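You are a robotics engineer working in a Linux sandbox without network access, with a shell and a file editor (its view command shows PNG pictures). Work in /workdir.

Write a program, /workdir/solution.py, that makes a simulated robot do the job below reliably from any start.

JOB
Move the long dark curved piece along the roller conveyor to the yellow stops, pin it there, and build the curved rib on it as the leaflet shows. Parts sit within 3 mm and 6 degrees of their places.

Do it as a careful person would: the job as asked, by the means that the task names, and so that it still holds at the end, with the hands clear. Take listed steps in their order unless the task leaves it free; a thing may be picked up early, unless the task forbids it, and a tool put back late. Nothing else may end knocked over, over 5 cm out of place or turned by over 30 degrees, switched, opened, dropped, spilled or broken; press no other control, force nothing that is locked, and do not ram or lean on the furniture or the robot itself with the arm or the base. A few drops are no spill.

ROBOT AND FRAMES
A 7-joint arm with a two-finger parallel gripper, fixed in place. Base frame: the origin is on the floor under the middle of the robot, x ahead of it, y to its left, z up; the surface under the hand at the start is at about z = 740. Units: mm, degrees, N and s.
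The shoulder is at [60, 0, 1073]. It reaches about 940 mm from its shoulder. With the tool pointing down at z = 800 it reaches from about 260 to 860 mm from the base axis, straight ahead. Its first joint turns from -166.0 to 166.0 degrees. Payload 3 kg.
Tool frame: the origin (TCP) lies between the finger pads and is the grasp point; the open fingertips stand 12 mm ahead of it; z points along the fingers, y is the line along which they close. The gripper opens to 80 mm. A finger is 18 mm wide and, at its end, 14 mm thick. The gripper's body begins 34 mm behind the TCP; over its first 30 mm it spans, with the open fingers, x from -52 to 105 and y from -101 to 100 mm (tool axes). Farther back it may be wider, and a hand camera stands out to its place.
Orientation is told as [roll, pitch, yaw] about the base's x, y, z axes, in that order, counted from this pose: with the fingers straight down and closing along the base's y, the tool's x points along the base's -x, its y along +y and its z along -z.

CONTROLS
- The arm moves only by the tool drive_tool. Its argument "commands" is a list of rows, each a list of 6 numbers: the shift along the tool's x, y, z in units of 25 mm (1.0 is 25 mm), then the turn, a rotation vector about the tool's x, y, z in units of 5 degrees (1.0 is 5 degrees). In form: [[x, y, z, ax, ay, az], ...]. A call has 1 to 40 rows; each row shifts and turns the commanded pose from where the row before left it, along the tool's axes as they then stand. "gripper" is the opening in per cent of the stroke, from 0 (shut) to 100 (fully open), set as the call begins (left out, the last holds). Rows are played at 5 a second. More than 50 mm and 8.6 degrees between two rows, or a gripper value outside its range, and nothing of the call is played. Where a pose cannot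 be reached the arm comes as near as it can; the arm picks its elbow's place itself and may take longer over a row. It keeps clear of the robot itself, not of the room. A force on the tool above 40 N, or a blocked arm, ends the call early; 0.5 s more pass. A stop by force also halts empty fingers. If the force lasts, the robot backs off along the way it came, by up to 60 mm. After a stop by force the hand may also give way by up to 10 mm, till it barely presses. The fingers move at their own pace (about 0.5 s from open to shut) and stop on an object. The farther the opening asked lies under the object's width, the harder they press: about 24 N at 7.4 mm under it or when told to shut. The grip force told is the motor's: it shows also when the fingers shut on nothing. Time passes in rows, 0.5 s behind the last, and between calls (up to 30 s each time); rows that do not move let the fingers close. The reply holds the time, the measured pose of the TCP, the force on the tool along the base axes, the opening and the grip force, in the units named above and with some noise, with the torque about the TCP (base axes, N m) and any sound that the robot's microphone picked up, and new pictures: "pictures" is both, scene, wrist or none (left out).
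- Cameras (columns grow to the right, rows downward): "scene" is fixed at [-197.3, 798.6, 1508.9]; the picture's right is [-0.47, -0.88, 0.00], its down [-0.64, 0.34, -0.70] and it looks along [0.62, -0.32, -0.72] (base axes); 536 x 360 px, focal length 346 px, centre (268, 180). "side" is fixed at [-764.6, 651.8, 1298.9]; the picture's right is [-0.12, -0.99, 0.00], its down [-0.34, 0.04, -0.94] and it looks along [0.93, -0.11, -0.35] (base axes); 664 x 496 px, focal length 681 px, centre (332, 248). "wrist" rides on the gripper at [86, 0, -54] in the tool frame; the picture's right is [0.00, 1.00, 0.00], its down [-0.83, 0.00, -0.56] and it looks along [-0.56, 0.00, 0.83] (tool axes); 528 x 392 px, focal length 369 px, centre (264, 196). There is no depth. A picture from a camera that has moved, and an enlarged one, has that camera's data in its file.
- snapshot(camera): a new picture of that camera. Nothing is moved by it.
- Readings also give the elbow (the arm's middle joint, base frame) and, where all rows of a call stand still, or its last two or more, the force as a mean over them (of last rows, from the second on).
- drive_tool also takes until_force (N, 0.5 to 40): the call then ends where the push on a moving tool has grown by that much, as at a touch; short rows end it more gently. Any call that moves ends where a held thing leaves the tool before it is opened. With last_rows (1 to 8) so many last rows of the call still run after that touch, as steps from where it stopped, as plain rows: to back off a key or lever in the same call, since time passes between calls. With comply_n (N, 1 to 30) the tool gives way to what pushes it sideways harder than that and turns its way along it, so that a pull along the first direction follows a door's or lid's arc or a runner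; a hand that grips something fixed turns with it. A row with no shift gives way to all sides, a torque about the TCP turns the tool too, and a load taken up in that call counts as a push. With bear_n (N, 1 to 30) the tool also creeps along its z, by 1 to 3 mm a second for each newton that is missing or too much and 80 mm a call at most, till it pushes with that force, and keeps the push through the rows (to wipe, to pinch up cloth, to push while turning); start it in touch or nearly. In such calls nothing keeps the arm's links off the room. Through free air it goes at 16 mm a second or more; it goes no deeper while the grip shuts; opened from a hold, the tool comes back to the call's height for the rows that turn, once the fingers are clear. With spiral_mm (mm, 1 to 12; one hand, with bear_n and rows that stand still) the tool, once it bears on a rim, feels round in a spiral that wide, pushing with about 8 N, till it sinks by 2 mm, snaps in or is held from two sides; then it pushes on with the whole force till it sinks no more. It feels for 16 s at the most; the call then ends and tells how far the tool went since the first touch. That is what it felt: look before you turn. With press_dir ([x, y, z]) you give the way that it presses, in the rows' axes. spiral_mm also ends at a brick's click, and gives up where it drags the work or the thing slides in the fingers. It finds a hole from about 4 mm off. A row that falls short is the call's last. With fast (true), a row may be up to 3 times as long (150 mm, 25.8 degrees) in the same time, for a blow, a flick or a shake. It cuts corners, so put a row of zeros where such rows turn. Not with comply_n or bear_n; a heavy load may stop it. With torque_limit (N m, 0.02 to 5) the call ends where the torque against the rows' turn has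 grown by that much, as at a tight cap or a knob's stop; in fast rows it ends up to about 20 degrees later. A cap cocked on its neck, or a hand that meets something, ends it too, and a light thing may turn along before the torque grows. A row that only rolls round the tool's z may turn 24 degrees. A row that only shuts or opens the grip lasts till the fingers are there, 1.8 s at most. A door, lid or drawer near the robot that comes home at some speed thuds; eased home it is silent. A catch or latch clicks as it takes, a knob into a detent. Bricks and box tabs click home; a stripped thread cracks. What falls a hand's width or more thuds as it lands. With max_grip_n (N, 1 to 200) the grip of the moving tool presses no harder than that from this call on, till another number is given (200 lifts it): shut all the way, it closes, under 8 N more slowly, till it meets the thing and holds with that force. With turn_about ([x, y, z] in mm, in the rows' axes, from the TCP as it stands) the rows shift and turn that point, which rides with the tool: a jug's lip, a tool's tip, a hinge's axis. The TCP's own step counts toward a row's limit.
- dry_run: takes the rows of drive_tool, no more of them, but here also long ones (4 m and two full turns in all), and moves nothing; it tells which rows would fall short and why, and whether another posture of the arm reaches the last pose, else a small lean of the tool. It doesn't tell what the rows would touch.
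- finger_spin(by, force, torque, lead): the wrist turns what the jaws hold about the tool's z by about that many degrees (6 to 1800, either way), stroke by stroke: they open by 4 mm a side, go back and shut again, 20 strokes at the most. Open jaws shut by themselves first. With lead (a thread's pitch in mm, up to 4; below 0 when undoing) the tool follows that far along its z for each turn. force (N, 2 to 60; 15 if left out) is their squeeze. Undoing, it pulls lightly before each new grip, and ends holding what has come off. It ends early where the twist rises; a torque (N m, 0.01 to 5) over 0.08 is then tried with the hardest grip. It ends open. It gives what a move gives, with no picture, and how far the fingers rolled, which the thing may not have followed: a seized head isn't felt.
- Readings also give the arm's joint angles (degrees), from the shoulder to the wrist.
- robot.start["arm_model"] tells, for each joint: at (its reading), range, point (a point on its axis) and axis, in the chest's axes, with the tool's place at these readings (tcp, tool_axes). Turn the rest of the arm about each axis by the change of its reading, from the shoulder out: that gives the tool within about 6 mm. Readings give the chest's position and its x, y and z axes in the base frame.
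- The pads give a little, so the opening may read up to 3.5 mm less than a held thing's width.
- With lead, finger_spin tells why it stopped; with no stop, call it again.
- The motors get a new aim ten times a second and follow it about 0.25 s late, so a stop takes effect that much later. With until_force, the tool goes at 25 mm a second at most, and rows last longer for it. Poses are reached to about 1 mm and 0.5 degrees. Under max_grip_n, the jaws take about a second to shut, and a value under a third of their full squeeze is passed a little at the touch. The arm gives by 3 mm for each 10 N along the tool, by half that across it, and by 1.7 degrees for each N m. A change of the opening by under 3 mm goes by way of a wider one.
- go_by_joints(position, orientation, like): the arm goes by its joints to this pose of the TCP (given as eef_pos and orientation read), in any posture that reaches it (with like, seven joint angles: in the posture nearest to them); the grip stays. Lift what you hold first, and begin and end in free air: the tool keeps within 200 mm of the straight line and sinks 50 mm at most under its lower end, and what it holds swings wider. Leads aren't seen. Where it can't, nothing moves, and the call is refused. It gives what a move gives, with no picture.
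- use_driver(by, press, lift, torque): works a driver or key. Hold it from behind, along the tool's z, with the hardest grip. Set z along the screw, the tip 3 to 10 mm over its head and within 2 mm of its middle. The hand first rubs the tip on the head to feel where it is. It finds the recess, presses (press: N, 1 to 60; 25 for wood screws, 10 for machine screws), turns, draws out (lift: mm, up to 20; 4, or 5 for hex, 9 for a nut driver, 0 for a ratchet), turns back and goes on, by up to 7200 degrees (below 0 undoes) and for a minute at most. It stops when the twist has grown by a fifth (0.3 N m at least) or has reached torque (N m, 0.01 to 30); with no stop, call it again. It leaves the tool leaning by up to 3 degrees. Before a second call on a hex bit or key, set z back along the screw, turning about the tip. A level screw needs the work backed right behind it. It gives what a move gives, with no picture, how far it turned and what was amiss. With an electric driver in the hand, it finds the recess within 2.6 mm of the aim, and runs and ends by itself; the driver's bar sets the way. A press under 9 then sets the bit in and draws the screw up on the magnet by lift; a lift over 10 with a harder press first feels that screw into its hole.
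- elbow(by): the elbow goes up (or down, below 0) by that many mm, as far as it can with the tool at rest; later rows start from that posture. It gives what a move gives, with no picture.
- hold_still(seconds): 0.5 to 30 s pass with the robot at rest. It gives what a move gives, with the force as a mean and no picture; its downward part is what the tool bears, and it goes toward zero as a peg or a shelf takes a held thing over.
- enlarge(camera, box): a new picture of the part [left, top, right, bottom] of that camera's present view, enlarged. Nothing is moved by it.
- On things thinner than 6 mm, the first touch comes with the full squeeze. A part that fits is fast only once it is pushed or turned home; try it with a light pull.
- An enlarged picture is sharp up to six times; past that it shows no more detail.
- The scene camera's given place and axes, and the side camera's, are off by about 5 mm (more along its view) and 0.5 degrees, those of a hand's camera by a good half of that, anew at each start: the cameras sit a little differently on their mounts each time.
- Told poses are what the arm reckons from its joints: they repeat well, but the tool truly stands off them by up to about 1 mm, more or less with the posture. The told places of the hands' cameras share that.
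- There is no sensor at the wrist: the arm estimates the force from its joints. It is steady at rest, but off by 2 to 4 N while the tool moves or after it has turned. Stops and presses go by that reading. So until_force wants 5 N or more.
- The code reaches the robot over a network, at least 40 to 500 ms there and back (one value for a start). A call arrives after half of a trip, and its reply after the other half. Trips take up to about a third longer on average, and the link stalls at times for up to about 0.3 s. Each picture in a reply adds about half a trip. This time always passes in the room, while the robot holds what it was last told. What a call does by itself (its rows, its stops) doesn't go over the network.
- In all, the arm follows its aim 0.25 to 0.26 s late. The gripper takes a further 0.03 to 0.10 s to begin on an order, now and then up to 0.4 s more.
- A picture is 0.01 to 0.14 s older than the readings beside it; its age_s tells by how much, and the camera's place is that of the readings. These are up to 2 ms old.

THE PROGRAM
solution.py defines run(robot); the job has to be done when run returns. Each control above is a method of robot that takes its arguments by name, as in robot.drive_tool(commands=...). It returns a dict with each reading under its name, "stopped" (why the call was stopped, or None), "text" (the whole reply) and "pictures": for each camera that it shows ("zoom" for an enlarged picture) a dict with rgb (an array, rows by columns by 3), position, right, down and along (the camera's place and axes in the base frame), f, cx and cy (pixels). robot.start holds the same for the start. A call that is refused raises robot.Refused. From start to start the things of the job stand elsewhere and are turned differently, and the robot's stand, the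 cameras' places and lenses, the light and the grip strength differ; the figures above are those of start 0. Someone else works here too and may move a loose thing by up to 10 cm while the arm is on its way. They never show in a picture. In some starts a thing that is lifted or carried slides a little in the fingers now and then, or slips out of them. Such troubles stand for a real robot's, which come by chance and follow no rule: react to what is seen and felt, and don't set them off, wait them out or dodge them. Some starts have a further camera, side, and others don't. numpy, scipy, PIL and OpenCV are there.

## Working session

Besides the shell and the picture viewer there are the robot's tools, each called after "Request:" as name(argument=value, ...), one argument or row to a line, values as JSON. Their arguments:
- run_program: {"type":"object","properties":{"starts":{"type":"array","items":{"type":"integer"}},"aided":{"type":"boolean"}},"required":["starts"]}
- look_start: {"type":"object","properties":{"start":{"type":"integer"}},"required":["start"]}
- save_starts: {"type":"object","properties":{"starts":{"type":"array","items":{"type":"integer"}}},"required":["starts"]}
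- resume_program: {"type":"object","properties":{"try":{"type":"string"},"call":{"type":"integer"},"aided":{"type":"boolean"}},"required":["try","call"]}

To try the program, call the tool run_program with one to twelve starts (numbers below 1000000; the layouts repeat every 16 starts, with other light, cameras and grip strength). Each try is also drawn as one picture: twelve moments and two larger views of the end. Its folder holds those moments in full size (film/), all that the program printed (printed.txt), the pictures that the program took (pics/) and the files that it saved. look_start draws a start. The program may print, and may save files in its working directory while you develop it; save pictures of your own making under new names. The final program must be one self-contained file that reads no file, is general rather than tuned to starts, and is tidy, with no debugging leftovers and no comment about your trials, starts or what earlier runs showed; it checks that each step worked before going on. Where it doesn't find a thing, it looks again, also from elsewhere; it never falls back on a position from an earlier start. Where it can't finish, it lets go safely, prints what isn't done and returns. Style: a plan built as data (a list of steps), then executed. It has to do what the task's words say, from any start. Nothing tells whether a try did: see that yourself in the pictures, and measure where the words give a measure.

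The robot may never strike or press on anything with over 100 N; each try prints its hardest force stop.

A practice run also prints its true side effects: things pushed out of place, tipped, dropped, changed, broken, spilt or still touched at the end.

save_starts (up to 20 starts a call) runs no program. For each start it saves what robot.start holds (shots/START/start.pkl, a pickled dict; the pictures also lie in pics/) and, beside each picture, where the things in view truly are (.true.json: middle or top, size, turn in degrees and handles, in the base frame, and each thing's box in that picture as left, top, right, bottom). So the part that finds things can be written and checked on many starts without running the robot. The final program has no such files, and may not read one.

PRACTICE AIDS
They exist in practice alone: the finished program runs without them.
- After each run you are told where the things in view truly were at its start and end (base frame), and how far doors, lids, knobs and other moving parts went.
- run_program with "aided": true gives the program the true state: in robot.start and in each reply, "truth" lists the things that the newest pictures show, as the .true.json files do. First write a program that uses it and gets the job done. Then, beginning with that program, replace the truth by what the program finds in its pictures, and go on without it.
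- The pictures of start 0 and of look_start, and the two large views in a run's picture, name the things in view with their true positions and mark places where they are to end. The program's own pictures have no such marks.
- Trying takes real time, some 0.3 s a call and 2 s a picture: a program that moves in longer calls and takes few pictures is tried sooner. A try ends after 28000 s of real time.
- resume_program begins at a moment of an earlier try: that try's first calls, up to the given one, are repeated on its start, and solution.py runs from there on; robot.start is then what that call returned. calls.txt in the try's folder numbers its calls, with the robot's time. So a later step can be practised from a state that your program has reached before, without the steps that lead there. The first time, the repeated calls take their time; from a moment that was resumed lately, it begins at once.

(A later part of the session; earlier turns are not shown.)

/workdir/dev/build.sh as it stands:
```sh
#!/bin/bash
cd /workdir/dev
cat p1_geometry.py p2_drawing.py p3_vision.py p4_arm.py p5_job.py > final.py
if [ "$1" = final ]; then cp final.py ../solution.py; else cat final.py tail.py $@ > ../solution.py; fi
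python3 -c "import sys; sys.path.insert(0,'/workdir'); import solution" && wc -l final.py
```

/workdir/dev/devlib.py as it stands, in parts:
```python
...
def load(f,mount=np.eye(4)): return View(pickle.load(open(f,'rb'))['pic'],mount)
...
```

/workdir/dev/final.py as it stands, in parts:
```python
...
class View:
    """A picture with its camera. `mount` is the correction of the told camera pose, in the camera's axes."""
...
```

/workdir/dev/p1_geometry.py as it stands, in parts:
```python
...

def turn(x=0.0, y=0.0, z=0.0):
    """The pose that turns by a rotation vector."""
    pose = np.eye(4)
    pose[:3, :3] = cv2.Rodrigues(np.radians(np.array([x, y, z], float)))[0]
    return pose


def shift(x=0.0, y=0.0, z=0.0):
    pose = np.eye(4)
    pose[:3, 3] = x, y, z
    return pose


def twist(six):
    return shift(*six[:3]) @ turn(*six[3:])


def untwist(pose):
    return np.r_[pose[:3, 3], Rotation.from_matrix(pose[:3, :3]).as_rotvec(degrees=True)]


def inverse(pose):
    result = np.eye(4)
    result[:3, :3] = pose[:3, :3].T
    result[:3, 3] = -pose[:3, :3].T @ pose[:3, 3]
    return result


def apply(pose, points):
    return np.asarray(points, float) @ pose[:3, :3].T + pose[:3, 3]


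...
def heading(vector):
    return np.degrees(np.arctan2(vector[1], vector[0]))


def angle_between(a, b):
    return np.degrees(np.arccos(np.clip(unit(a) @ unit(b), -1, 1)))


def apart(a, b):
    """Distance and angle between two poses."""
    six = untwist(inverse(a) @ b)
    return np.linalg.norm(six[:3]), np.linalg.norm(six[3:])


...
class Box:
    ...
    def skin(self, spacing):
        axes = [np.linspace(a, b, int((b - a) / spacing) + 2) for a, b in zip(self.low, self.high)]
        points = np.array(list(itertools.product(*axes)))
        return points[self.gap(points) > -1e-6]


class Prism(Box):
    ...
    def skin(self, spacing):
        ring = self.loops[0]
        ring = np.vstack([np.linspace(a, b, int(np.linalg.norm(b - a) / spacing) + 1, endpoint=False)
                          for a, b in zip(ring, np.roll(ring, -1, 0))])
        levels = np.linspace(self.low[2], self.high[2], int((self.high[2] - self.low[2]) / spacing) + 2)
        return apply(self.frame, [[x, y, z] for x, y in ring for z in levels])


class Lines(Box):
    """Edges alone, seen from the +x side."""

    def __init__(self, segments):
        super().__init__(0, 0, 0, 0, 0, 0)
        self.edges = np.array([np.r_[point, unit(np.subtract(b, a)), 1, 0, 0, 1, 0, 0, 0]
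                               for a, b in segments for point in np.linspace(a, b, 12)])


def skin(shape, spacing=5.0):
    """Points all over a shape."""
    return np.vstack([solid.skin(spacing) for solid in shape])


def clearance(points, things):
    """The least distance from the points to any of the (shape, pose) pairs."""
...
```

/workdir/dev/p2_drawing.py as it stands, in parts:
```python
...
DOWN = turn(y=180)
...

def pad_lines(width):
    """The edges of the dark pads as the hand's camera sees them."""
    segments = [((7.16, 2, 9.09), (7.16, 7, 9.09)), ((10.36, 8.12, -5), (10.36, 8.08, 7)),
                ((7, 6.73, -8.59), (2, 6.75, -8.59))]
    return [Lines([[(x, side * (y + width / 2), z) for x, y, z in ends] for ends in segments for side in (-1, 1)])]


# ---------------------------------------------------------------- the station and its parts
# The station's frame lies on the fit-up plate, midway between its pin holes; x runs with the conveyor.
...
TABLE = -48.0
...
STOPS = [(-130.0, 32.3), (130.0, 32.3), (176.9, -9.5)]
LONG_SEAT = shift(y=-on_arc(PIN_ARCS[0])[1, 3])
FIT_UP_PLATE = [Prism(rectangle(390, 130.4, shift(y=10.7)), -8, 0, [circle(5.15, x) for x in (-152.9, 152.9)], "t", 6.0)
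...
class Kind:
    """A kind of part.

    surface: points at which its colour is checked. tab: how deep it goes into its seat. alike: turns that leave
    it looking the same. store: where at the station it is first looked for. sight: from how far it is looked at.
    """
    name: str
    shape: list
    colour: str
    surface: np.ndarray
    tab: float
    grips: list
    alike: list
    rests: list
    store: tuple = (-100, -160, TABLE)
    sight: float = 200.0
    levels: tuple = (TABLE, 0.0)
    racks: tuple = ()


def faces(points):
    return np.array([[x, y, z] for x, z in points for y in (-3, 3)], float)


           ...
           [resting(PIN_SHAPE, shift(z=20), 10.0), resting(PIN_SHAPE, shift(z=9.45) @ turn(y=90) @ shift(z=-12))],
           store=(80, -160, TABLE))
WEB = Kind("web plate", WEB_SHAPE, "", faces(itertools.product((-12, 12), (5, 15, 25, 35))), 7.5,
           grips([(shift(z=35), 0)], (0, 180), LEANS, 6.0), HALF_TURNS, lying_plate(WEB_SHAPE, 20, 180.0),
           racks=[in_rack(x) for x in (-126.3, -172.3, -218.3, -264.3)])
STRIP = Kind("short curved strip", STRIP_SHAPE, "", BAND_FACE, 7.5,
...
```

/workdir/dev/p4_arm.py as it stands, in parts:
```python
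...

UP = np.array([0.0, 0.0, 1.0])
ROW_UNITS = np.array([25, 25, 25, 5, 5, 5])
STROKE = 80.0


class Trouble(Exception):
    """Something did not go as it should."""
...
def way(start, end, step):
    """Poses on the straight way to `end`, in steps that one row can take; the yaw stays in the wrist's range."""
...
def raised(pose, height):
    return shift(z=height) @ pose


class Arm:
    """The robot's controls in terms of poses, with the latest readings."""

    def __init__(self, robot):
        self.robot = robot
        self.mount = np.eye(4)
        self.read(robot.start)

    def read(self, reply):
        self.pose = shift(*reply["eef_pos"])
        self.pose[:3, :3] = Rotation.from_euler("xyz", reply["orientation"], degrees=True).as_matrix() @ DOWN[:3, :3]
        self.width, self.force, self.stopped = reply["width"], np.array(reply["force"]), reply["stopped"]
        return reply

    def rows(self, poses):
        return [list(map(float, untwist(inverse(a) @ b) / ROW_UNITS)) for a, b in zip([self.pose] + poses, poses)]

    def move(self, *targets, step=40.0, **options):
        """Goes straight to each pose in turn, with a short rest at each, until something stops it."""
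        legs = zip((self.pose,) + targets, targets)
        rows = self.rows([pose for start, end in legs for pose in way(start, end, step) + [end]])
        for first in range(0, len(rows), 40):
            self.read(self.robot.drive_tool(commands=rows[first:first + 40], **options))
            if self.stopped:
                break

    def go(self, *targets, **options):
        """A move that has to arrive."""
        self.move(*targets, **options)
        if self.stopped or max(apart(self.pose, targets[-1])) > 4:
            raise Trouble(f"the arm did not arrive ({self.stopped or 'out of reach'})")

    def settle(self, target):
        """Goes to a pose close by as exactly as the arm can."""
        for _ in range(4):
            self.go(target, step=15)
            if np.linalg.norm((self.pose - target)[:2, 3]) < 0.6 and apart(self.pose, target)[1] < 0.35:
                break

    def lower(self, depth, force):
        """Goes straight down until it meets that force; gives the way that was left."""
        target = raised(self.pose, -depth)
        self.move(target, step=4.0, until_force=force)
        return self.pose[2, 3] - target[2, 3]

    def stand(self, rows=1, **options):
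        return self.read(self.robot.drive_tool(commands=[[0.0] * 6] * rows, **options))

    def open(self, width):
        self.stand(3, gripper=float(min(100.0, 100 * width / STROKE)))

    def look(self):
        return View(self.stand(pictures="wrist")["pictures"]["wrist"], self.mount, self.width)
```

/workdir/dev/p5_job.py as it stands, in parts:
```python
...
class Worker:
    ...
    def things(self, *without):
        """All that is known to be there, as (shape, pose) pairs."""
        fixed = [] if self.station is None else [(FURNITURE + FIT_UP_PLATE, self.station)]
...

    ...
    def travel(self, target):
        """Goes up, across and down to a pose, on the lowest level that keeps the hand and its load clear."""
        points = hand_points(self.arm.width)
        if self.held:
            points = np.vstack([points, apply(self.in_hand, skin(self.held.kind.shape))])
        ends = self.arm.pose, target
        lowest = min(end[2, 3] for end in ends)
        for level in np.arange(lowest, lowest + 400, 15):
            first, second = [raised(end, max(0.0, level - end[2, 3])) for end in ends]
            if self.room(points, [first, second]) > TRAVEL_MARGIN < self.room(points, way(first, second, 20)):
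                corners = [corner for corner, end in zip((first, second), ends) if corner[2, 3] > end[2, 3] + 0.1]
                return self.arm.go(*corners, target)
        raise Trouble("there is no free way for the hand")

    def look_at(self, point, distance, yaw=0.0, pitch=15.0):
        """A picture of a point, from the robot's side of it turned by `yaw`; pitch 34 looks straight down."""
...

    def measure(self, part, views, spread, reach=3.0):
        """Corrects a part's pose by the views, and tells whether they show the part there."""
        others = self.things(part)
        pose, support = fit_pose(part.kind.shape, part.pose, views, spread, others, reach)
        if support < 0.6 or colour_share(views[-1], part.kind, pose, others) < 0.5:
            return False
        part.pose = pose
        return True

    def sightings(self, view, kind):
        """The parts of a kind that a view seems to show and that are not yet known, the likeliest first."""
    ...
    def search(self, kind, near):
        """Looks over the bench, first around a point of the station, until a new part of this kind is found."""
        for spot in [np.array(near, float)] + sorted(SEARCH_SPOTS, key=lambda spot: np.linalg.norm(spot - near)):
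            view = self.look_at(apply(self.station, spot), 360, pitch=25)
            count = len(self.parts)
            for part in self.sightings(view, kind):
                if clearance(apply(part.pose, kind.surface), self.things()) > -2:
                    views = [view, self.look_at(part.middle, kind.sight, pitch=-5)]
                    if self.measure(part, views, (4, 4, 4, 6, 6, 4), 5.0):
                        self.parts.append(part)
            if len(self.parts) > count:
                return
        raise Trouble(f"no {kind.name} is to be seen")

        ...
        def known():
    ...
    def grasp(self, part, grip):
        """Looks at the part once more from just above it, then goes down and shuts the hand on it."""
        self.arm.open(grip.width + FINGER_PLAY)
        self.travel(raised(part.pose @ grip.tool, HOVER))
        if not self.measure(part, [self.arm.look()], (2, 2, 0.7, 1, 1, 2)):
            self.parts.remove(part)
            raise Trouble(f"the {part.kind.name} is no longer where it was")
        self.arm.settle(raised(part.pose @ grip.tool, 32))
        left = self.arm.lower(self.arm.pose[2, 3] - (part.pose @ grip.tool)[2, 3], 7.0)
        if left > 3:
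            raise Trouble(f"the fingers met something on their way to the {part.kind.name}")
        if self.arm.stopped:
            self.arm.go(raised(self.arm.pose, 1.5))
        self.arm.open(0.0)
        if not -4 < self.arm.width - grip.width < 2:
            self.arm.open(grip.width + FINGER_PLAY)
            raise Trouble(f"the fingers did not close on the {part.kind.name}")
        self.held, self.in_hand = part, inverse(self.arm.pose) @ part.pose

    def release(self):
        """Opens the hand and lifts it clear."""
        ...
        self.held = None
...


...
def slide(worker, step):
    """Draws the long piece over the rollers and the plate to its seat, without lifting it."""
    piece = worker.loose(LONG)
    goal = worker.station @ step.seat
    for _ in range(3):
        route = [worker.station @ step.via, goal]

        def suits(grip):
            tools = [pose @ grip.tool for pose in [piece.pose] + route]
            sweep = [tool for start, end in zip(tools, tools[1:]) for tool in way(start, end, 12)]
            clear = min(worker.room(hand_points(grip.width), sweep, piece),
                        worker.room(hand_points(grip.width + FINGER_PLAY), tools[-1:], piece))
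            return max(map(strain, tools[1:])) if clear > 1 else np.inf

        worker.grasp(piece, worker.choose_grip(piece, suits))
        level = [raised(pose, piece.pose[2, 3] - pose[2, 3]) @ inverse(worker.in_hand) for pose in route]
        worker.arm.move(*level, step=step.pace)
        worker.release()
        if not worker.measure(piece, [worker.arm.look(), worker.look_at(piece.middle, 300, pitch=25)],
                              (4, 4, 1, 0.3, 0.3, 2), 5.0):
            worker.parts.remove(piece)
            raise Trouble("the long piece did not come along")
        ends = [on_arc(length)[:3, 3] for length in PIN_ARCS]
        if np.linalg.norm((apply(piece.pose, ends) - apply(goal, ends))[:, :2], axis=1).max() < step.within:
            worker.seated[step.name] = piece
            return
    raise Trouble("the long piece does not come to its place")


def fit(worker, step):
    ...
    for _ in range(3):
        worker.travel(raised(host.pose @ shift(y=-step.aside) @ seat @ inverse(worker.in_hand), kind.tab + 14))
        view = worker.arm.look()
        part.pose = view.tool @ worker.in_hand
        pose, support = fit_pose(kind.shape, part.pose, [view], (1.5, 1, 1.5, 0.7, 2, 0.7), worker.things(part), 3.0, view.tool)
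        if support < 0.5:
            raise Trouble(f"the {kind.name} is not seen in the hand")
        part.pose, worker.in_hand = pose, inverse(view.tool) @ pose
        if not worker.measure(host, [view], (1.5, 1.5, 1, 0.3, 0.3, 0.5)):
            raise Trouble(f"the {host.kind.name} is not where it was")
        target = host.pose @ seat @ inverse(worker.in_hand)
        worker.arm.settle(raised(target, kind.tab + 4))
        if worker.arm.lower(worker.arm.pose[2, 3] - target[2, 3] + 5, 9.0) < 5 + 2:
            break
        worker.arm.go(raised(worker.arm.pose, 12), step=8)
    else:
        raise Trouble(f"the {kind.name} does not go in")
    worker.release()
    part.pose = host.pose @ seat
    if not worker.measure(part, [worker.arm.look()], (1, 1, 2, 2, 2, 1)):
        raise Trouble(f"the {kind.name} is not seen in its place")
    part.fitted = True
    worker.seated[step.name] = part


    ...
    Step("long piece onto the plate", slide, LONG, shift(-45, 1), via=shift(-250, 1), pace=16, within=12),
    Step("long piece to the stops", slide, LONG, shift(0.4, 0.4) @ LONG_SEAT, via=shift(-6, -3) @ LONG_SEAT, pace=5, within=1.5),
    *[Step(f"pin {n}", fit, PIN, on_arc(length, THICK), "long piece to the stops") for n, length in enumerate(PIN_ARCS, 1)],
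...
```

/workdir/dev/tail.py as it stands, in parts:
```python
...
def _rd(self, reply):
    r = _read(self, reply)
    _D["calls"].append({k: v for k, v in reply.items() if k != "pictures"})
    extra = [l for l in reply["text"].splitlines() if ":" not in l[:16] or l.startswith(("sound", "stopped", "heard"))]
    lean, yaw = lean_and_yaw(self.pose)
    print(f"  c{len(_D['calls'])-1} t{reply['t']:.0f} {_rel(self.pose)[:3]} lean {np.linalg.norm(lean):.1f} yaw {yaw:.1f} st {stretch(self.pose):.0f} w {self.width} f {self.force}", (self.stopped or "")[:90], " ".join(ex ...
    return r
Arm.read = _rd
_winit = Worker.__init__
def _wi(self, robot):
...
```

```bash
cd /workdir; sed -e 's/ joints allow a turn[^]]*\]//' -e 's/stopped in row.*//' runs/010_start0/printed.txt | cut -c1-190; python3 -c "
import pickle
D=pickle.load(open('runs/010_start0/log.pkl','rb')); print(D['calls'][113]['text']); print(D['calls'][113].keys())"
```

```text
  c0 t0 [ 412.8  255.1 1079. ] lean 0.0 yaw -36.0 st 407 w 79.9 f [0. 0. 0.]  
== find the fixture (call 0, cpu 0)
  c1 t2 [ 535.6  346.1 1090.9] lean 15.1 yaw -0.1 st 607 w 79.9 f [ 0.6 -1.1 -0.2] 
  c2 t3 [ 535.4  346.1 1091.1] lean 15.0 yaw -0.2 st 606 w 79.9 f [ 0.5 -1.  -0.4] 
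   fit#0 FIT_UP_PLATE v[3] sup 0.99 at [631.74 425.32 789.66   0.     0.   -44.53] moved [-0.13  0.    1.66  0.    0.   -0.04]
  c3 t7 [113.13  17.42 127.44] lean 0.2 yaw -82.7 st 670 w 79.9 f [ 0.9 -1.   1.7] 
  c4 t8 [112.92  17.49 127.74] lean 0.2 yaw -82.7 st 670 w 79.9 f [ 0.8 -1.7  1.2] 
  c5 t11 [125.97 -55.38 113.54] lean 15.2 yaw -0.0 st 551 w 79.9 f [ 0.1  0.  -0.7] 
  c6 t12 [125.97 -55.24 113.54] lean 15.2 yaw -0.1 st 551 w 79.9 f [ 0.7  0.1 -0.8] 
  c7 t13 [141.73 -12.94 130.44] lean 6.1 yaw -0.0 st 673 w 79.9 f [-0.1 -0.4  0.7] 
  c8 t14 [141.74 -12.66 130.94] lean 6.0 yaw -0.0 st 673 w 79.9 f [ 0.6 -0.1  1.4] 
  c9 t18 [187.12   3.52 127.44] lean 0.2 yaw 102.8 st 681 w 79.9 f [-1.9 -0.1 -0.1] 
  c10 t18 [187.05   3.45 127.54] lean 0.2 yaw 102.8 st 681 w 79.9 f [-1.6  0.2 -0.2] 
  c11 t22 [-125.56   13.07  133.94] lean 9.7 yaw 101.0 st 625 w 79.9 f [-0.4 -2.1 -1.8] 
  c12 t22 [-125.56   13.07  134.04] lean 9.7 yaw 101.0 st 625 w 79.9 f [-0.5 -2.2 -1.7] 
  c13 t27 [-139.5    -5.41  131.74] lean 9.9 yaw 0.3 st 652 w 79.9 f [ 0.1 -1.2 -1.1] 
  c14 t28 [-139.36   -5.41  131.74] lean 9.9 yaw 0.4 st 652 w 79.9 f [ 0.2 -0.9 -0.9] 
   mount [ 0.82  0.95  2.2  -0.05  0.03  0.44] station [632.8  427.24 788.17   0.     0.   -45.05]
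== long piece onto the plate (call 14, cpu 1)
  c15 t30 [-388.82  -69.07  258.83] lean 9.1 yaw -0.2 st 673 w 79.9 f [ 2.2 -1.5 -0.2] 
  c16 t31 [-388.54  -68.92  258.73] lean 9.1 yaw -0.3 st 673 w 79.9 f [ 2.3 -1.2 -0.1] 
   fit#1 LONG_SHAPE v[10] sup 0.89 at [-430.1    14.92    0.09   -1.17   -0.33   -0.09] moved [ 0.07  1.34  0.09 -1.17 -0.33 -0.47]
   fit#2 LONG_SHAPE v[10] sup 0.64 at [-493.42    9.83    0.97   -1.99   -0.79    7.83] moved [-0.36 -0.12  0.97 -2.04 -0.64 -0.29]
   fit#3 LONG_SHAPE v[10] sup 0.59 at [-396.61   13.63    0.31   -1.38   -0.83   -4.63] moved [ 0.26  0.75  0.31 -1.34 -0.89 -0.18]
   fit#4 LONG_SHAPE v[10] sup 0.66 at [-366.29   10.85   -0.55   -1.02   -0.88   -8.58] moved [-1.39  1.26 -0.55 -0.96 -0.95 -0.26]
  c17 t47 [-394.84  -68.58  174.43] lean 5.0 yaw 0.0 st 603 w 79.9 f [ 0.8 -1.1  0.1] 
  c18 t48 [-394.76  -68.36  174.43] lean 5.0 yaw 0.1 st 603 w 79.9 f [ 0.4 -0.7  0.2] 
   fit#5 LONG_SHAPE v[10, 11] sup 0.90 at [-430.14   14.91    0.31   -0.68   -0.2    -0.08] moved [-0.05 -0.01  0.23  0.49  0.13  0.01]
  c19 t49 [-364.    -71.52  174.63] lean 5.0 yaw -0.0 st 588 w 79.9 f [ 1.3  0.2 -0.8] 
  c20 t50 [-364.21  -71.59  174.53] lean 5.0 yaw -0.0 st 588 w 79.9 f [ 1.8  0.  -0.3] 
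   fit#6 LONG_SHAPE v[10, 12] sup 0.66 at [-395.62   13.89   -0.82   -1.43    0.09   -4.36] moved [ 0.94  0.36 -1.13 -0.09  0.91  0.28]
  c21 t53 [-364.21  -71.59  174.53] lean 5.0 yaw -0.0 st 588 w 48.1 f [ 1.8 -0.3  0. ] 
  c22 t55 [-331.75    4.24   64.53] lean 0.9 yaw 59.6 st 663 w 48.1 f [ 0.3 -1.3  0. ] 
  c23 t56 [-331.68    4.17   64.63] lean 0.9 yaw 59.5 st 663 w 48.1 f [ 0.2 -1.4 -0.5] 
   fit#7 LONG_SHAPE v[13] sup 0.90 at [-430.59   14.86    0.11   -0.66    0.17   -0.02] moved [-0.44 -0.05 -0.2   0.02  0.37  0.06]
  c24 t57 [-331.11    3.46   46.23] lean 0.7 yaw 59.5 st 661 w 48.1 f [ 0.6 -0.7 -0.5] 
  c25 t60 [-330.62    3.53   14.43] lean 0.7 yaw 59.5 st 663 w 48.1 f [-1.5 -0.1 -0.8] 
  c26 t61 [-330.55    3.32   14.43] lean 0.7 yaw 59.5 st 663 w 34.0 f [-1.5 -0.2  0.2] 
  c27 t67 [ 54.49 -12.42  14.43] lean 0.2 yaw 89.8 st 628 w 34.0 f [ 0.7  1.4 -1.1] 
  c28 t68 [ 54.49 -12.42  14.43] lean 0.2 yaw 89.8 st 628 w 48.1 f [-0.7  0.7 -0.7] 
  c29 t70 [ 54.2  -12.43  64.63] lean 0.2 yaw 89.7 st 624 w 48.1 f [ 0.2 -1.  -1.6] 
  c30 t71 [ 54.27 -12.5   64.33] lean 0.2 yaw 89.8 st 624 w 48.1 f [ 0.2 -0.6 -1. ] 
  c31 t74 [-48.24 -26.86 213.93] lean 16.9 yaw 0.0 st 676 w 48.1 f [-0.4  0.1 -0.4] 
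  c32 t75 [-48.17 -26.93 213.63] lean 16.9 yaw 0.1 st 676 w 48.1 f [ 0.1  0.1 -0.5] 
   fit#8 LONG_SHAPE v[14, 15] sup 0.90 at [-44.86   0.17  -0.07  -0.23  -0.15  -0.65] moved [ 0.59  0.38 -0.07 -0.15 -0.19 -0.32]
== long piece to the stops (call 32, cpu 18)
  c33 t77 [-48.17 -26.93 213.63] lean 16.9 yaw 0.1 st 676 w 48.1 f [ 0.   0.2 -0.5] 
  c34 t81 [-44.94  -0.34  63.03] lean 0.6 yaw 94.0 st 623 w 48.1 f [-2.6 -0.3 -0.1] 
  c35 t81 [-45.08  -0.2   63.13] lean 0.6 yaw 93.9 st 624 w 48.1 f [-2.5  0.2 -1.1] 
   fit#9 LONG_SHAPE v[16] sup 0.94 at [-45.48   0.07  -0.34  -0.42   0.11  -0.59] moved [-0.61 -0.11 -0.27 -0.2   0.25  0.06]
  c36 t83 [-44.94  -0.06  46.33] lean 0.0 yaw 93.9 st 622 w 48.1 f [-0.7  1.2 -1. ] 
  c37 t84 [-45.72  -0.41  45.23] lean 0.8 yaw 94.3 st 624 w 48.1 f [ 0.1  0.7 -1.8] 
  c38 t85 [-45.65   1.07  45.63] lean 0.5 yaw 93.8 st 625 w 48.1 f [-0.7  0.4 -0.5] 
  c39 t86 [-44.8    0.08  45.83] lean 0.5 yaw 93.9 st 623 w 48.1 f [-1.1  0.4  0.2] 
  c40 t88 [-45.51   0.08  13.43] lean 0.5 yaw 93.8 st 626 w 48.1 f [ 0.5 -0.7 -1. ] 
  c41 t90 [-45.51  -0.06  13.53] lean 0.5 yaw 93.8 st 626 w 34.0 f [-0.1 -1.3 -1. ] 
  c42 t93 [-0.13 26.71 12.93] lean 0.4 yaw 97.9 st 657 w 34.0 f [-2.5  0.2  2.6] 
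  c43 t94 [-0.2  26.63 12.83] lean 0.1 yaw 97.9 st 656 w 48.1 f [ 0.2 -0.2 -0.3] 
  c44 t96 [ 0.64 26.92 63.53] lean 0.1 yaw 97.9 st 653 w 48.1 f [-0.4  0.5 -1.2] 
  c45 t96 [ 0.64 26.92 63.33] lean 0.1 yaw 97.9 st 653 w 48.1 f [-0.1  0.7 -1.4] 
  c46 t100 [ -5.47 -14.74 210.73] lean 12.9 yaw -0.0 st 676 w 48.1 f [ 0.4  0.4 -0.8] 
  c47 t101 [ -5.4  -14.81 210.33] lean 12.9 yaw 0.1 st 676 w 48.1 f [0.4 1.  0.2] 
   fit#10 LONG_SHAPE v[17, 18] sup 0.91 at [ 0.76 27.43 -0.01 -0.59 -0.1  -0.23] moved [ 0.84  0.56  0.94 -0.27 -0.1  -0.34]
== pin 1 (call 47, cpu 19)
  c48 t103 [  79.5  -162.59  222.73] lean 24.8 yaw 0.2 st 603 w 48.1 f [ 1.2  0.4 -0.5] 
  c49 t104 [  79.5  -162.59  222.73] lean 24.9 yaw 0.2 st 604 w 48.1 f [1.4 0.3 0.1] 
   fit#11 PIN_SHAPE v[19] sup 0.87 at [ 123.   -230.37  -29.4    -0.76   -0.72   44.98] moved [-0.08 -0.53 -1.4  -0.95 -0.37 -0.07]
   fit#12 PIN_SHAPE v[19] sup 0.87 at [ 108.44 -121.11  -28.93   -0.98    0.71   44.59] moved [-0.05 -0.04 -0.93 -0.62  1.01 -0.46]
   fit#13 PIN_SHAPE v[19] sup 0.44 at [ 37.13 -70.61 -27.9   -0.9   -0.28  45.  ] moved [-0.7   1.12  0.1  -0.91  0.09 -0.05]
   fit#14 PIN_SHAPE v[19] sup 0.46 at [182.84 -69.17 -28.01   1.53  -0.53  45.02] moved [ 0.28  0.01 -0.01  1.18 -1.05 -0.02]
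   fit#15 PIN_SHAPE v[19] sup 0.37 at [ 111.65 -229.68   20.03   -1.77    0.55   45.08] moved [-1.35 -1.69  0.03 -1.39  1.16  0.04]
   fit#16 PIN_SHAPE v[19] sup 0.40 at [ 101.95 -138.49   20.16   -1.05   -0.34   45.11] moved [ 1.33 -1.39  0.16 -1.07  0.09  0.06]
   fit#17 PIN_SHAPE v[19] sup 0.38 at [ 160.68 -103.65   20.21   -0.4     0.72   45.03] moved [ 0.48 -0.34  0.21 -0.09  0.8  -0.01]
   fit#18 PIN_SHAPE v[19] sup 0.44 at [ 39.8  -92.98  19.94   1.22  -1.41  44.92] moved [-0.38  0.74 -0.06  0.57 -1.72 -0.12]
   fit#19 PIN_SHAPE v[19] sup 0.59 at [ 19.59 -76.14   9.08   0.35  91.21  -0.26] moved [ 0.37 -0.68  0.77 -1.79  1.21  0.03]
   fit#20 PIN_SHAPE v[19] sup 0.61 at [  27.2   -76.21    9.24  126.28    1.22 -127.19] moved [ 0.21  0.53  0.09 -0.06 -0.41 -0.02]
   fit#21 PIN_SHAPE v[19] sup 0.50 at [ 47.41 -76.22   9.24   0.86  89.29  -0.84] moved [ 0.21 -0.79  0.31 -1.1  -0.71  0.03]
   fit#22 PIN_SHAPE v[19] sup 0.58 at [  -6.19  -76.31    9.47  126.99    1.14 -126.64] moved [-0.02  0.61 -0.47  0.06  0.16 -0.05]
  c50 t108 [  96.89 -154.66   93.93] lean 4.8 yaw -0.2 st 482 w 48.1 f [0.5 1.  0.9] 
  c51 t109 [  96.74 -154.66   93.93] lean 4.8 yaw -0.2 st 482 w 48.1 f [0.5 0.8 1.7] 
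   fit#23 PIN_SHAPE v[19, 20] sup 0.87 at [ 108.45 -121.07  -28.45   -1.12    0.48   44.92] moved [ 0.03  0.02  0.48 -0.21 -0.17  0.33]
  c52 t110 [ 107.3  -263.26   94.03] lean 5.2 yaw 0.2 st 385 w 48.1 f [0.8 2.2 0.3] 
  c53 t111 [ 107.15 -262.98   93.93] lean 5.1 yaw 0.2 st 385 w 48.1 f [0.2 1.5 0. ] 
   fit#24 PIN_SHAPE v[19, 21] sup 0.81 at [ 122.61 -230.33  -27.78   -0.87   -0.09   44.98] moved [-0.24  0.28  1.63  0.13  0.61  0.01]
  c54 t113 [   5.99 -111.11  118.33] lean 4.8 yaw -0.3 st 502 w 48.1 f [ 0.9 -1.5 -0.1] 
  c55 t114 [   6.06 -111.18  118.13] lean 4.9 yaw -0.3 st 501 w 48.1 f [ 1.1 -1.1  0. ] 
   fit#25 PIN_SHAPE v[19, 22] sup 0.47 at [  27.17  -77.27   11.42  123.65    2.28 -128.93] moved [-2.18  1.05  0.06 -0.9  -1.99 -0.08]
  c56 t115 [  26.92 -111.37  117.13] lean 5.1 yaw 0.1 st 505 w 48.1 f [-1.7 -0.9  0.6] 
  c57 t115 [  26.78 -111.37  117.23] lean 5.1 yaw 0.1 st 505 w 48.1 f [-1.6 -1.2  0.5] 
   fit#26 PIN_SHAPE v[19, 23] sup 0.52 at [ 19.52 -77.91  12.36   0.03  90.66   0.45] moved [-3.28 -1.76 -0.12 -0.66 -0.55  0.25]
  c58 t117 [ -25.76 -112.9   117.13] lean 4.9 yaw -0.2 st 495 w 48.1 f [ 0.7 -1.3 -0.4] 
  c59 t118 [ -25.41 -112.83  117.03] lean 4.9 yaw -0.2 st 495 w 48.1 f [ 0.3 -1.2 -0.4] 
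   fit#27 PIN_SHAPE v[19, 24] sup 0.52 at [  -4.46  -78.03   12.3  -127.85    0.76  125.63] moved [-2.83  1.75 -1.7   1.85  0.85 -0.13]
  c60 t119 [ -25.48 -112.9   117.03] lean 4.9 yaw -0.2 st 495 w 33.1 f [ 0.3 -1.1 -0.5] 
  c61 t121 [ 109.37 -120.07   39.33] lean 1.3 yaw 19.7 st 542 w 33.1 f [ 1.2  0.  -1.6] 
  c62 t121 [ 108.88 -119.86   39.63] lean 1.3 yaw 19.6 st 541 w 33.1 f [ 1.4 -0.2 -1.9] 
   fit#28 PIN_SHAPE v[25] sup 0.84 at [ 108.36 -120.83  -28.56   -1.16    0.49   44.92] moved [ 0.1   0.23 -0.1  -0.03  0.03 -0.  ]
  c63 t123 [ 108.1  -120.07   20.43] lean 0.9 yaw 20.0 st 542 w 33.1 f [ 2.2 -0.3  0.3] 
  c64 t124 [ 108.24 -121.06   20.23] lean 1.4 yaw 19.5 st 543 w 33.1 f [ 2.1 -0.1 -0.3] 
  c65 t125 [ 107.82 -119.93   20.33] lean 1.4 yaw 19.4 st 544 w 33.1 f [ 1.3 -0.6 -0.1] 
  c66 t126 [ 109.3  -120.71   20.13] lean 1.4 yaw 20.1 st 542 w 33.1 f [ 0.3 -0.1  0.4] 
  c67 t128 [ 109.16 -120.29  -12.17] lean 1.4 yaw 20.1 st 547 w 33.1 f [ 1.  -0.1 -0.9] 
  c68 t129 [ 109.23 -120.5   -12.17] lean 0.9 yaw 20.1 st 545 w 18.5 f [ 1.5  0.  -1. ] 
  c69 t130 [ 109.23 -120.64    3.73] lean 0.9 yaw 20.1 st 543 w 18.5 f [ 0.3 -0.2 -2.5] 
  c70 t134 [-152.21    2.47   57.83] lean 0.1 yaw 15.8 st 624 w 18.5 f [ 0.5 -1.9 -2.2] 
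  c71 t135 [-151.79    2.47   57.73] lean 0.6 yaw 15.9 st 626 w 18.5 f [ 0.3 -1.5 -2.4] 
   fit#29 PIN_SHAPE v[26] sup 0.74 at [-151.57    2.25   41.1    -1.      0.11   64.53] moved [-0.   -0.9   0.03  0.41 -0.01 -0.01]
   fit#30 LONG_SHAPE v[26] sup 0.93 at [ 0.78 27.34 -0.19 -0.83 -0.23 -0.22] moved [ 0.01 -0.08 -0.18 -0.23 -0.14  0.01]
  c72 t136 [-152.28    2.26   49.13] lean 0.1 yaw 15.7 st 624 w 18.5 f [ 0.3  0.5 -0.2] 
  c73 t137 [-152.42    0.84   47.13] lean 0.8 yaw 16.3 st 625 w 18.5 f [ 0.5  0.4 -0.4] 
  c74 t138 [-152.      1.83   48.23] lean 0.6 yaw 15.7 st 626 w 18.5 f [ 0.2  0.2 -2.3] 
  c75 t140 [-152.85    1.13   32.63] lean 0.6 yaw 15.7 st 626 w 18.5 f [-0.3 -1.   2.7] 
  c76 t141 [-151.86    1.41   44.73] lean 0.6 yaw 15.8 st 625 w 18.5 f [-0.3 -1.9  0. ] 
  c77 t142 [-152.35    1.76   58.23] lean 0.4 yaw 15.8 st 624 w 18.5 f [ 1.1 -0.2  0.7] 
  c78 t143 [-152.42    1.69   58.33] lean 0.4 yaw 15.8 st 624 w 18.5 f [ 1.1 -0.4  1. ] 
   fit#31 PIN_SHAPE v[27] sup 0.78 at [-152.08    1.51   41.83   -0.68   -0.17   64.53] moved [ 0.06  0.05 -0.02  0.16 -0.21 -0.  ]
   fit#32 LONG_SHAPE v[27] sup 0.92 at [ 0.71 27.25  0.35 -0.79 -0.2  -0.1 ] moved [-0.06 -0.1   0.54  0.03  0.04  0.12]
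  c79 t144 [-152.99    0.84   48.23] lean 0.6 yaw 16.3 st 624 w 18.5 f [ 1.3 -0.4  2.8] 
  c80 t145 [-151.86    1.41   47.93] lean 0.6 yaw 16.3 st 625 w 18.5 f [ 0.2 -0.7  2.4] 
  c81 t148 [-152.85    0.7    24.03] lean 0.7 yaw 16.3 st 626 w 18.5 f [-3.3 -3.1  3.9] 
  c82 t150 [-152.92    0.63   24.03] lean 0.6 yaw 16.3 st 626 w 32.6 f [ 1.1 -1.6 -1.9] 
  c83 t151 [-151.65    0.77   71.03] lean 0.6 yaw 16.3 st 624 w 32.6 f [ 0.3 -0.9 -2.9] 
  c84 t152 [-151.72    0.7    70.73] lean 0.6 yaw 16.4 st 623 w 32.6 f [ 0.8 -0.4 -2.6] 
   fit#33 PIN_SHAPE v[28] sup 0.90 at [-152.36    0.07    7.34   -0.78   -0.27   64.8 ] moved [-0.74 -0.23 -0.87 -0.24 -0.46  0.03]
== pin 2 (call 84, cpu 23)
  c85 t153 [-151.72    0.7    70.83] lean 0.6 yaw 16.4 st 623 w 32.6 f [ 0.9 -0.4 -2.6] 
  c86 t156 [ 121.48 -231.36   40.53] lean 1.3 yaw 25.0 st 443 w 32.6 f [ 1.6  1.6 -1.1] 
  c87 t157 [ 121.27 -231.29   40.43] lean 1.3 yaw 25.0 st 443 w 32.6 f [ 1.2  1.5 -1.1] 
   fit#34 PIN_SHAPE v[29] sup 0.74 at [ 122.71 -229.95  -28.18   -0.48    0.13   45.11] moved [ 0.34  0.2  -0.4   0.43  0.05  0.13]
  c88 t158 [ 121.84 -229.74   20.33] lean 0.4 yaw 25.0 st 444 w 32.6 f [ 0.2 -1.9 -2. ] 
  c89 t159 [ 123.53 -229.73   21.73] lean 0.6 yaw 25.7 st 446 w 32.6 f [ 0.6 -1.1 -2.2] 
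  c90 t160 [ 122.4  -230.02   20.63] lean 0.4 yaw 25.1 st 444 w 32.6 f [-0.8 -0.3 -1.5] 
  c91 t162 [ 122.83 -229.59  -11.97] lean 0.4 yaw 25.1 st 450 w 32.6 f [ 1.2  1.3 -0.4] 
  c92 t164 [ 122.9  -229.66  -11.97] lean 0.4 yaw 25.1 st 450 w 18.4 f [ 1.1  1.1 -0.8] 
  c93 t165 [ 122.76 -230.23    3.63] lean 0.4 yaw 25.1 st 447 w 18.4 f [ 2.1  1.2 -2.9] 
  c94 t168 [152.69   0.03  58.53] lean 0.7 yaw 15.0 st 665 w 18.4 f [ 1.   1.6 -2.8] 
  c95 t168 [152.69   0.03  58.83] lean 0.6 yaw 15.0 st 665 w 18.4 f [ 1.1  1.8 -3. ] 
   fit#35 PIN_SHAPE v[30] sup 0.75 at [153.12   0.66  42.43   0.15  -0.27  40.42] moved [-0.4  -0.24  0.31 -0.13 -0.71 -0.  ]
   fit#36 LONG_SHAPE v[30] sup 0.93 at [ 0.55 27.43  0.   -0.9   0.02 -0.18] moved [-0.16  0.18 -0.34 -0.11  0.22 -0.08]
  c96 t169 [153.75   0.52  49.33] lean 1.6 yaw 14.5 st 670 w 18.4 f [ 0.2 -0.1 -0.5] 
  c97 t172 [153.33   1.09  24.23] lean 1.4 yaw 14.5 st 672 w 18.4 f [-3.3 -0.8  5.4] 
  c98 t174 [153.26   1.02  24.33] lean 1.6 yaw 14.5 st 672 w 32.4 f [ 0.7  1.3 -1.2] 
  c99 t175 [153.68   1.16  70.53] lean 1.9 yaw 14.5 st 672 w 32.4 f [-0.6  0.1 -0.9] 
  c100 t176 [153.68   1.16  70.33] lean 1.9 yaw 14.5 st 672 w 32.4 f [-0.3  0.1 -0.6] 
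   fit#37 PIN_SHAPE v[31] sup 0.79 at [153.2   -0.26   7.86  -0.32  -0.23  39.95] moved [-0.49 -0.32 -0.51  0.31 -0.7  -0.  ]
== web 1 (call 100, cpu 24)
  c101 t177 [153.68   1.16  70.33] lean 1.9 yaw 14.5 st 672 w 20.3 f [ 0.   0.  -0.4] 
  c102 t180 [-126.77 -158.87   46.03] lean 0.3 yaw -3.1 st 462 w 20.3 f [ 2.   0.7 -0.1] 
  c103 t181 [-126.42 -158.66   46.03] lean 0.3 yaw -3.1 st 462 w 20.3 f [ 2.1  0.6 -0.2] 
   fit#38 WEB_SHAPE v[32] sup 0.93 at [-126.08 -158.88  -37.51    0.11    0.03   90.17] moved [ 0.62 -0.22 -0.21  0.09 -0.05  0.17]
  c104 t182 [-125.85 -159.22   29.33] lean 0.2 yaw -2.1 st 463 w 20.3 f [0.7 0.4 0.4] 
  c105 t185 [-126.2  -158.59   -2.07] lean 0.2 yaw -2.1 st 468 w 20.3 f [-0.5  0.6  0.2] 
  c106 t186 [-126.13 -158.66   -2.27] lean 0.2 yaw -2.1 st 468 w 5.8 f [-0.2  0.9  0.1] 
  c107 t187 [-125.78 -158.59   12.23] lean 0.2 yaw -2.1 st 466 w 5.8 f [ 1.3  0.4 -1.4] 
  c108 t190 [-95.59  17.72  65.43] lean 1.0 yaw 12.6 st 641 w 5.8 f [ 0.3  0.1 -3.1] 
  c109 t190 [-95.66  17.65  65.93] lean 1.0 yaw 12.6 st 640 w 5.8 f [ 0.3 -0.4 -2.9] 
   fit#39 WEB_SHAPE v[33] sup 0.87 at [-95.74  16.59  31.74  -0.19   0.7  101.89] moved [ 0.43  0.13 -1.   -0.04 -0.18  0.02]
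   fit#40 LONG_SHAPE v[33] sup 0.98 at [ 0.58 27.19 -0.16 -0.8  -0.05 -0.  ] moved [ 0.03 -0.24 -0.17  0.11 -0.08  0.18]
  c110 t191 [-94.81  18.5   54.13] lean 0.9 yaw 13.1 st 641 w 5.8 f [-0.1  1.6 -3. ] 
  c111 t192 [-94.74  18.71  53.83] lean 1.5 yaw 13.1 st 644 w 5.8 f [-0.7  1.8 -2.8] 
  c112 t193 [-94.81  18.07  52.93] lean 1.1 yaw 13.1 st 642 w 5.8 f [-0.9  0.6 -1.5] 
  c113 t195 [-94.81  18.5   42.73] lean 1.0 yaw 13.1 st 642 w 5.8 f [-0.4 -1.2  1.7] 
  c114 t196 [-94.88  18.57  42.73] lean 1.0 yaw 13.1 st 642 w 19.6 f [-0.4 -1.4  0.8] 
  c115 t197 [-94.6   18.43  92.33] lean 1.0 yaw 13.3 st 641 w 19.6 f [ 1.5 -1.8  0.6] 
  c116 t198 [-94.67  18.5   92.33] lean 1.0 yaw 13.2 st 641 w 19.6 f [ 1.4 -1.7  0.4] 
   fit#41 WEB_SHAPE v[34] sup 0.95 at [-94.62  16.65   8.7   -0.26   0.16 102.4 ] moved [-0.47  0.02  0.8  -0.15 -0.53  0.17]
!! trouble: the web plate is not seen in its place
Not done: web 1: the web plate is not seen in its place
..............................................................................................................................................................................................
..............................................................................................................................................................................................
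..............................................................................................................................................................................................
TROUBLES ['web 1: the web plate is not seen in its place'] cpu 24 calls 117 views 35
t: 194.8
eef_pos: [578.9, 507.4, 830.9]
orientation: [0.4, 0.9, 57.5]
force: [-0.4, -1.2, 1.7]
torque: [0.36, 0.04, 0.17]
width: 5.8
finger_force: 24.0
joint angles: [34.7, 49.7, 12.6, 80.3, -11.9, 52.3, -7.1]
elbow: [290.7, 182.0, 1216.0]
joints allow a turn about the tool's z of: [150.0, -220.0]
chest position: [0.1, -0.0, 1072.9]
chest axes: [[1.0, 0.0, 0.0], [0.0, 1.0, 0.0], [0.0, 0.0, 1.0]]
stopped in row 5: the force on the tool changed by as much as was asked; the commanded pose now lies on the row's line, as far along as the tool got
dict_keys(['stopped', 'text', 't', 'eef_pos', 'orientation', 'force', 'torque', 'width', 'finger_force', 'joint angles', 'elbow', "joints allow a turn about the tool's z of", 'chest position', 'chest axes', 'stopped in row 5'])
```

View /workdir/runs/010_start0/film.png

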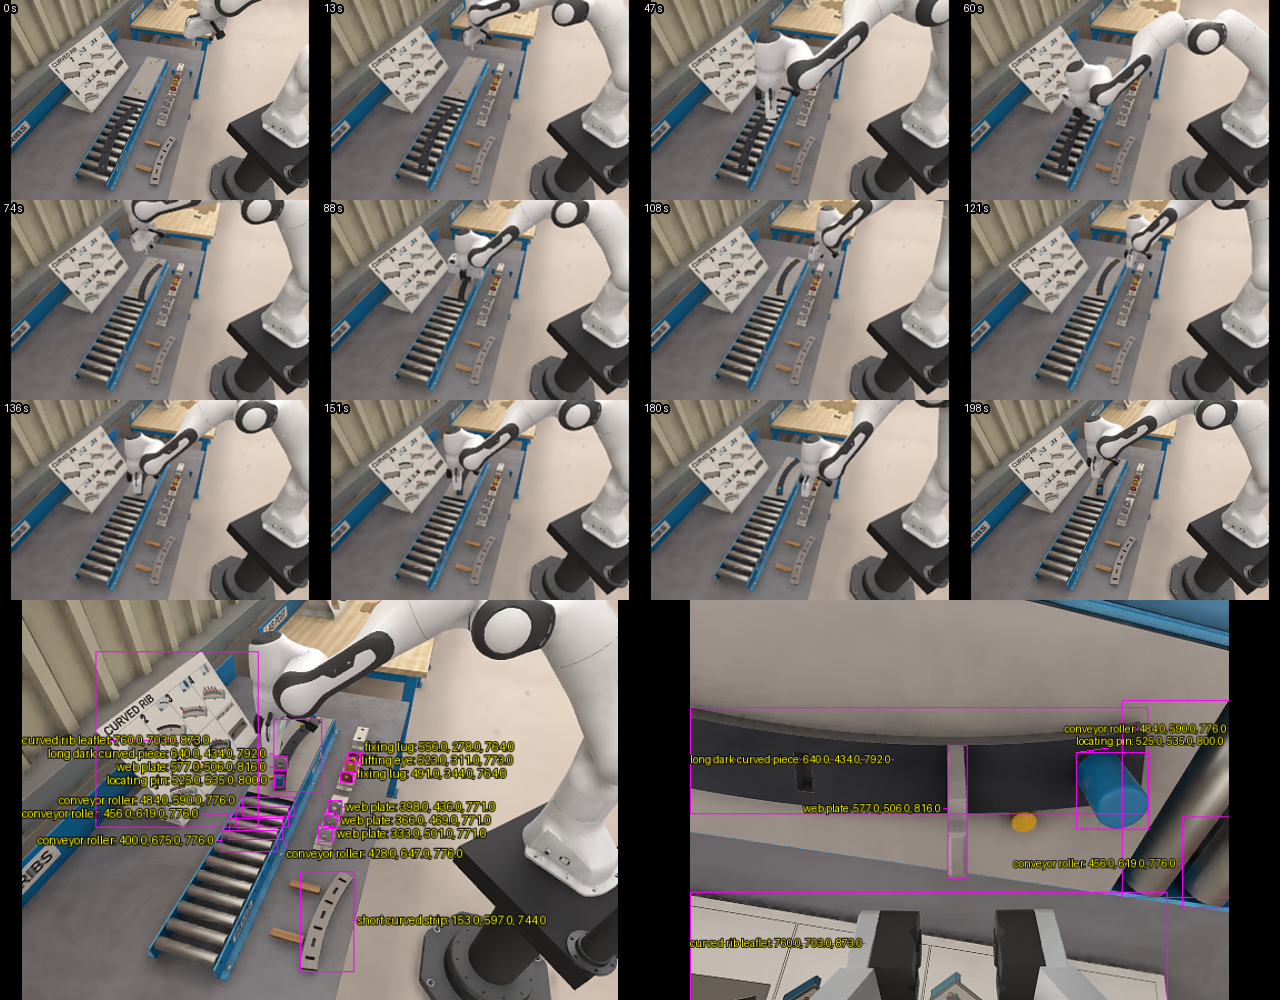

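```bash
cd /workdir/dev; python3 - <<'E'
def sub(f,a,b,n=1):
    s=open(f).read(); assert s.count(a)>=1,(f,a); open(f,'w').write(s.replace(a,b) if n==0 else s.replace(a,b,n))
s=open('p4_arm.py').read()
a=s.index('class Arm:')
s=s[:a]+'''class Arm:
    """The robot's controls in terms of poses. `pose` is where the tool is, `aim` where it was told to be."""

    def __init__(self, robot):
        self.robot = robot
        self.mount = np.eye(4)
        self.read(robot.start)
        self.aim = self.pose

    def read(self, reply):
        self.pose = shift(*reply["eef_pos"])
        self.pose[:3, :3] = Rotation.from_euler("xyz", reply["orientation"], degrees=True).as_matrix() @ DOWN[:3, :3]
        self.width, self.force, self.stopped = reply["width"], np.array(reply["force"]), reply["stopped"]
        return reply

    def move(self, *targets, step=40.0, **options):
        """Goes straight to each pose in turn, with a short rest at each; tells whether it got there."""
        legs = zip((self.aim,) + targets, targets)
        poses = [pose for start, end in legs for pose in way(start, end, step) + [end]]
        for first in range(0, len(poses), 40):
            leg = [self.aim] + poses[first:first + 40]
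            rows = [(untwist(inverse(a) @ b) / ROW_UNITS).tolist() for a, b in zip(leg, leg[1:])]
            self.read(self.robot.drive_tool(commands=rows, **options))
            if self.stopped or max(apart(self.pose, leg[-1])) > 4:
                self.aim = self.pose
                return False
            self.aim = leg[-1] @ twist(0.25 * untwist(inverse(leg[-1]) @ self.pose))
        return True

    def go(self, *targets, **options):
        """A move that has to arrive."""
        if not self.move(*targets, **options):
            raise Trouble(f"the arm did not arrive ({self.stopped or 'out of reach'})")

    def lower(self, level, force):
        """Goes straight down to a level, or until it meets that force; gives its height over the level."""
        target = raised(self.aim, level - self.aim[2, 3])
        if not self.move(target, step=4.0, until_force=force) and max(apart(self.pose, raised(target, self.pose[2, 3] - level))) < 3:
            self.aim = raised(target, self.pose[2, 3] - level)
        return self.pose[2, 3] - level

    def stand(self, rows=1, **options):
        return self.read(self.robot.drive_tool(commands=[[0.0] * 6] * rows, **options))

    def open(self, width):
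        self.stand(3, gripper=float(min(100.0, 100 * width / STROKE)))

    def look(self):
        return View(self.stand(pictures="wrist")["pictures"]["wrist"], self.mount, self.width)
'''
open('p4_arm.py','w').write(s)
f='p5_job.py'
sub(f,"        ends = self.arm.pose, target","        ends = self.arm.aim, target")
sub(f,'''        self.arm.settle(raised(part.pose @ grip.tool, 32))
        left = self.arm.lower(self.arm.pose[2, 3] - (part.pose @ grip.tool)[2, 3], 7.0)
        if left > 3:''','''        target = part.pose @ grip.tool
        self.arm.go(raised(target, 30), step=15)
        if self.arm.lower(target[2, 3], 7.0) > 3:''')
sub(f,"raised(self.arm.pose,","raised(self.arm.aim,",0)
sub(f,"        self.held, self.in_hand = part, inverse(self.arm.pose) @ part.pose","""        unsquared = untwist(inverse(self.arm.pose) @ target) * [1, 0, 1, 0, 1, 0]
        self.held, self.in_hand = part, twist(unsquared) @ inverse(grip.tool)""")
sub(f,'''        worker.arm.settle(raised(target, kind.tab + 4))
        if worker.arm.lower(worker.arm.pose[2, 3] - target[2, 3] + 5, 9.0) < 5 + 2:''','''        worker.arm.go(raised(target, kind.tab + 4), step=10)
        if worker.arm.lower(target[2, 3] - 8, 15.0) < 8 + 2:''')
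sub(f,'''            count = len(self.parts)
            for part in self.sightings(view, kind):
                if clearance(apply(part.pose, kind.surface), self.things()) > -2:
                    views = [view, self.look_at(part.middle, kind.sight, pitch=-5)]
                    if self.measure(part, views, (4, 4, 4, 6, 6, 4), 5.0):
                        self.parts.append(part)
''','''            count = len(self.parts)
            for part in self.sightings(view, kind):
                missing = sum(known.kind is kind for known in self.parts) < kind.count
                if missing and clearance(apply(part.pose, kind.surface), self.things()) > -2:
                    views = [view, self.look_at(part.middle, kind.sight, pitch=-5)]
                    if self.measure(part, views, (4, 4, 4, 6, 6, 4), 5.0, 0.7):
                        part.pose = levelled(part.pose)
                        self.parts.append(part)
''')
sub(f,"spread, reach=3.0):","spread, reach=3.0, least=0.6):")
sub(f,"if support < 0.6 or colour","if support < least or colour")
sub(f,"(2, 2, 0.7, 1, 1, 2)","(2, 2, 0.7, 0, 0, 2)")
sub(f,"(4, 4, 1, 0.3, 0.3, 2)","(4, 4, 1, 0, 0, 2)")
sub(f,"(1.5, 1.5, 1, 0.3, 0.3, 0.5)","(1.5, 1.5, 1, 0, 0, 0.5)")
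sub(f,"""        worker.release()
        if not worker.measure(piece,""","""        worker.release()
        piece.pose = levelled(piece.pose)
        if not worker.measure(piece,""")
sub(f,"shift(0.4, 0.4) @ LONG_SEAT","LONG_SEAT")
sub(f,"""    part.fitted = True
""","""    part.pose, part.fitted = levelled(part.pose), True
""")
sub('p1_geometry.py','''def apart(a, b):''','''def levelled(pose):
    """The pose without its tilt, where that is slight."""
    up = pose[:3, 2]
    if angle_between(up, UP) > 2.5:
        return pose
    return shift(*pose[:3, 3]) @ turn(z=heading(pose[:3, 0]))


def apart(a, b):''')
sub('p1_geometry.py','''def turn(''','''UP = np.array([0.0, 0.0, 1.0])


def turn(''')
sub('p4_arm.py',"UP = np.array([0.0, 0.0, 1.0])\n","")
f='p2_drawing.py'
sub(f,"    racks: tuple = ()","    racks: tuple = ()\n    count: int = 1")
sub(f,"store=(80, -160, TABLE))","store=(80, -160, TABLE), count=2)")
sub(f,"-264.3)])","-264.3)], count=4)")
sub(f,"50.7)])\nEYE","50.7)], count=2)\nEYE")
sub(f,"    return np.array([[x, y, z] for x, z in points for y in (-3, 3)], float)","""    rims = [[x, 0, z] for x in (-17, 17) for z in (3, 6, 9, 12, 15)]
    return np.array([[x, y, z] for x, z in points for y in (-3, 3)] + rims, float)""")
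s=open(f).read(); a=s.index('def pad_lines'); b=s.index('# ---------------------------------------------------------------- the station'); open(f,'w').write(s[:a]+s[b:])
s=open('p1_geometry.py').read(); a=s.index('class Lines'); b=s.index('def skin(shape'); open('p1_geometry.py','w').write(s[:a]+s[b:])
sub('tail.py','''    extra = [l for l in reply["text"].splitlines() if ":" not in l[:16] or l.startswith(("sound", "stopped", "heard"))]''','''    extra = [l for l in reply["text"].splitlines() if not l.startswith(("t:", "eef", "orient", "force", "torque", "width", "finger_f", "joint", "elbow", "chest", "stopped in row", "picture", "wrist"))]''')
sub('tail.py','''(self.stopped or "")[:90]''','''(self.stopped or "")[:50]''')
sub('tail.py','''_winit =''','''_move = Arm.move
def _mv(self, *t, **k):
    ok = _move(self, *t, **k)
    if ok: print("        err", (self.pose - t[-1])[:3, 3], untwist(inverse(t[-1]) @ self.pose)[3:])
    return ok
Arm.move = _mv
_winit =''')
E
./build.sh
```

```text
995 final.py
```

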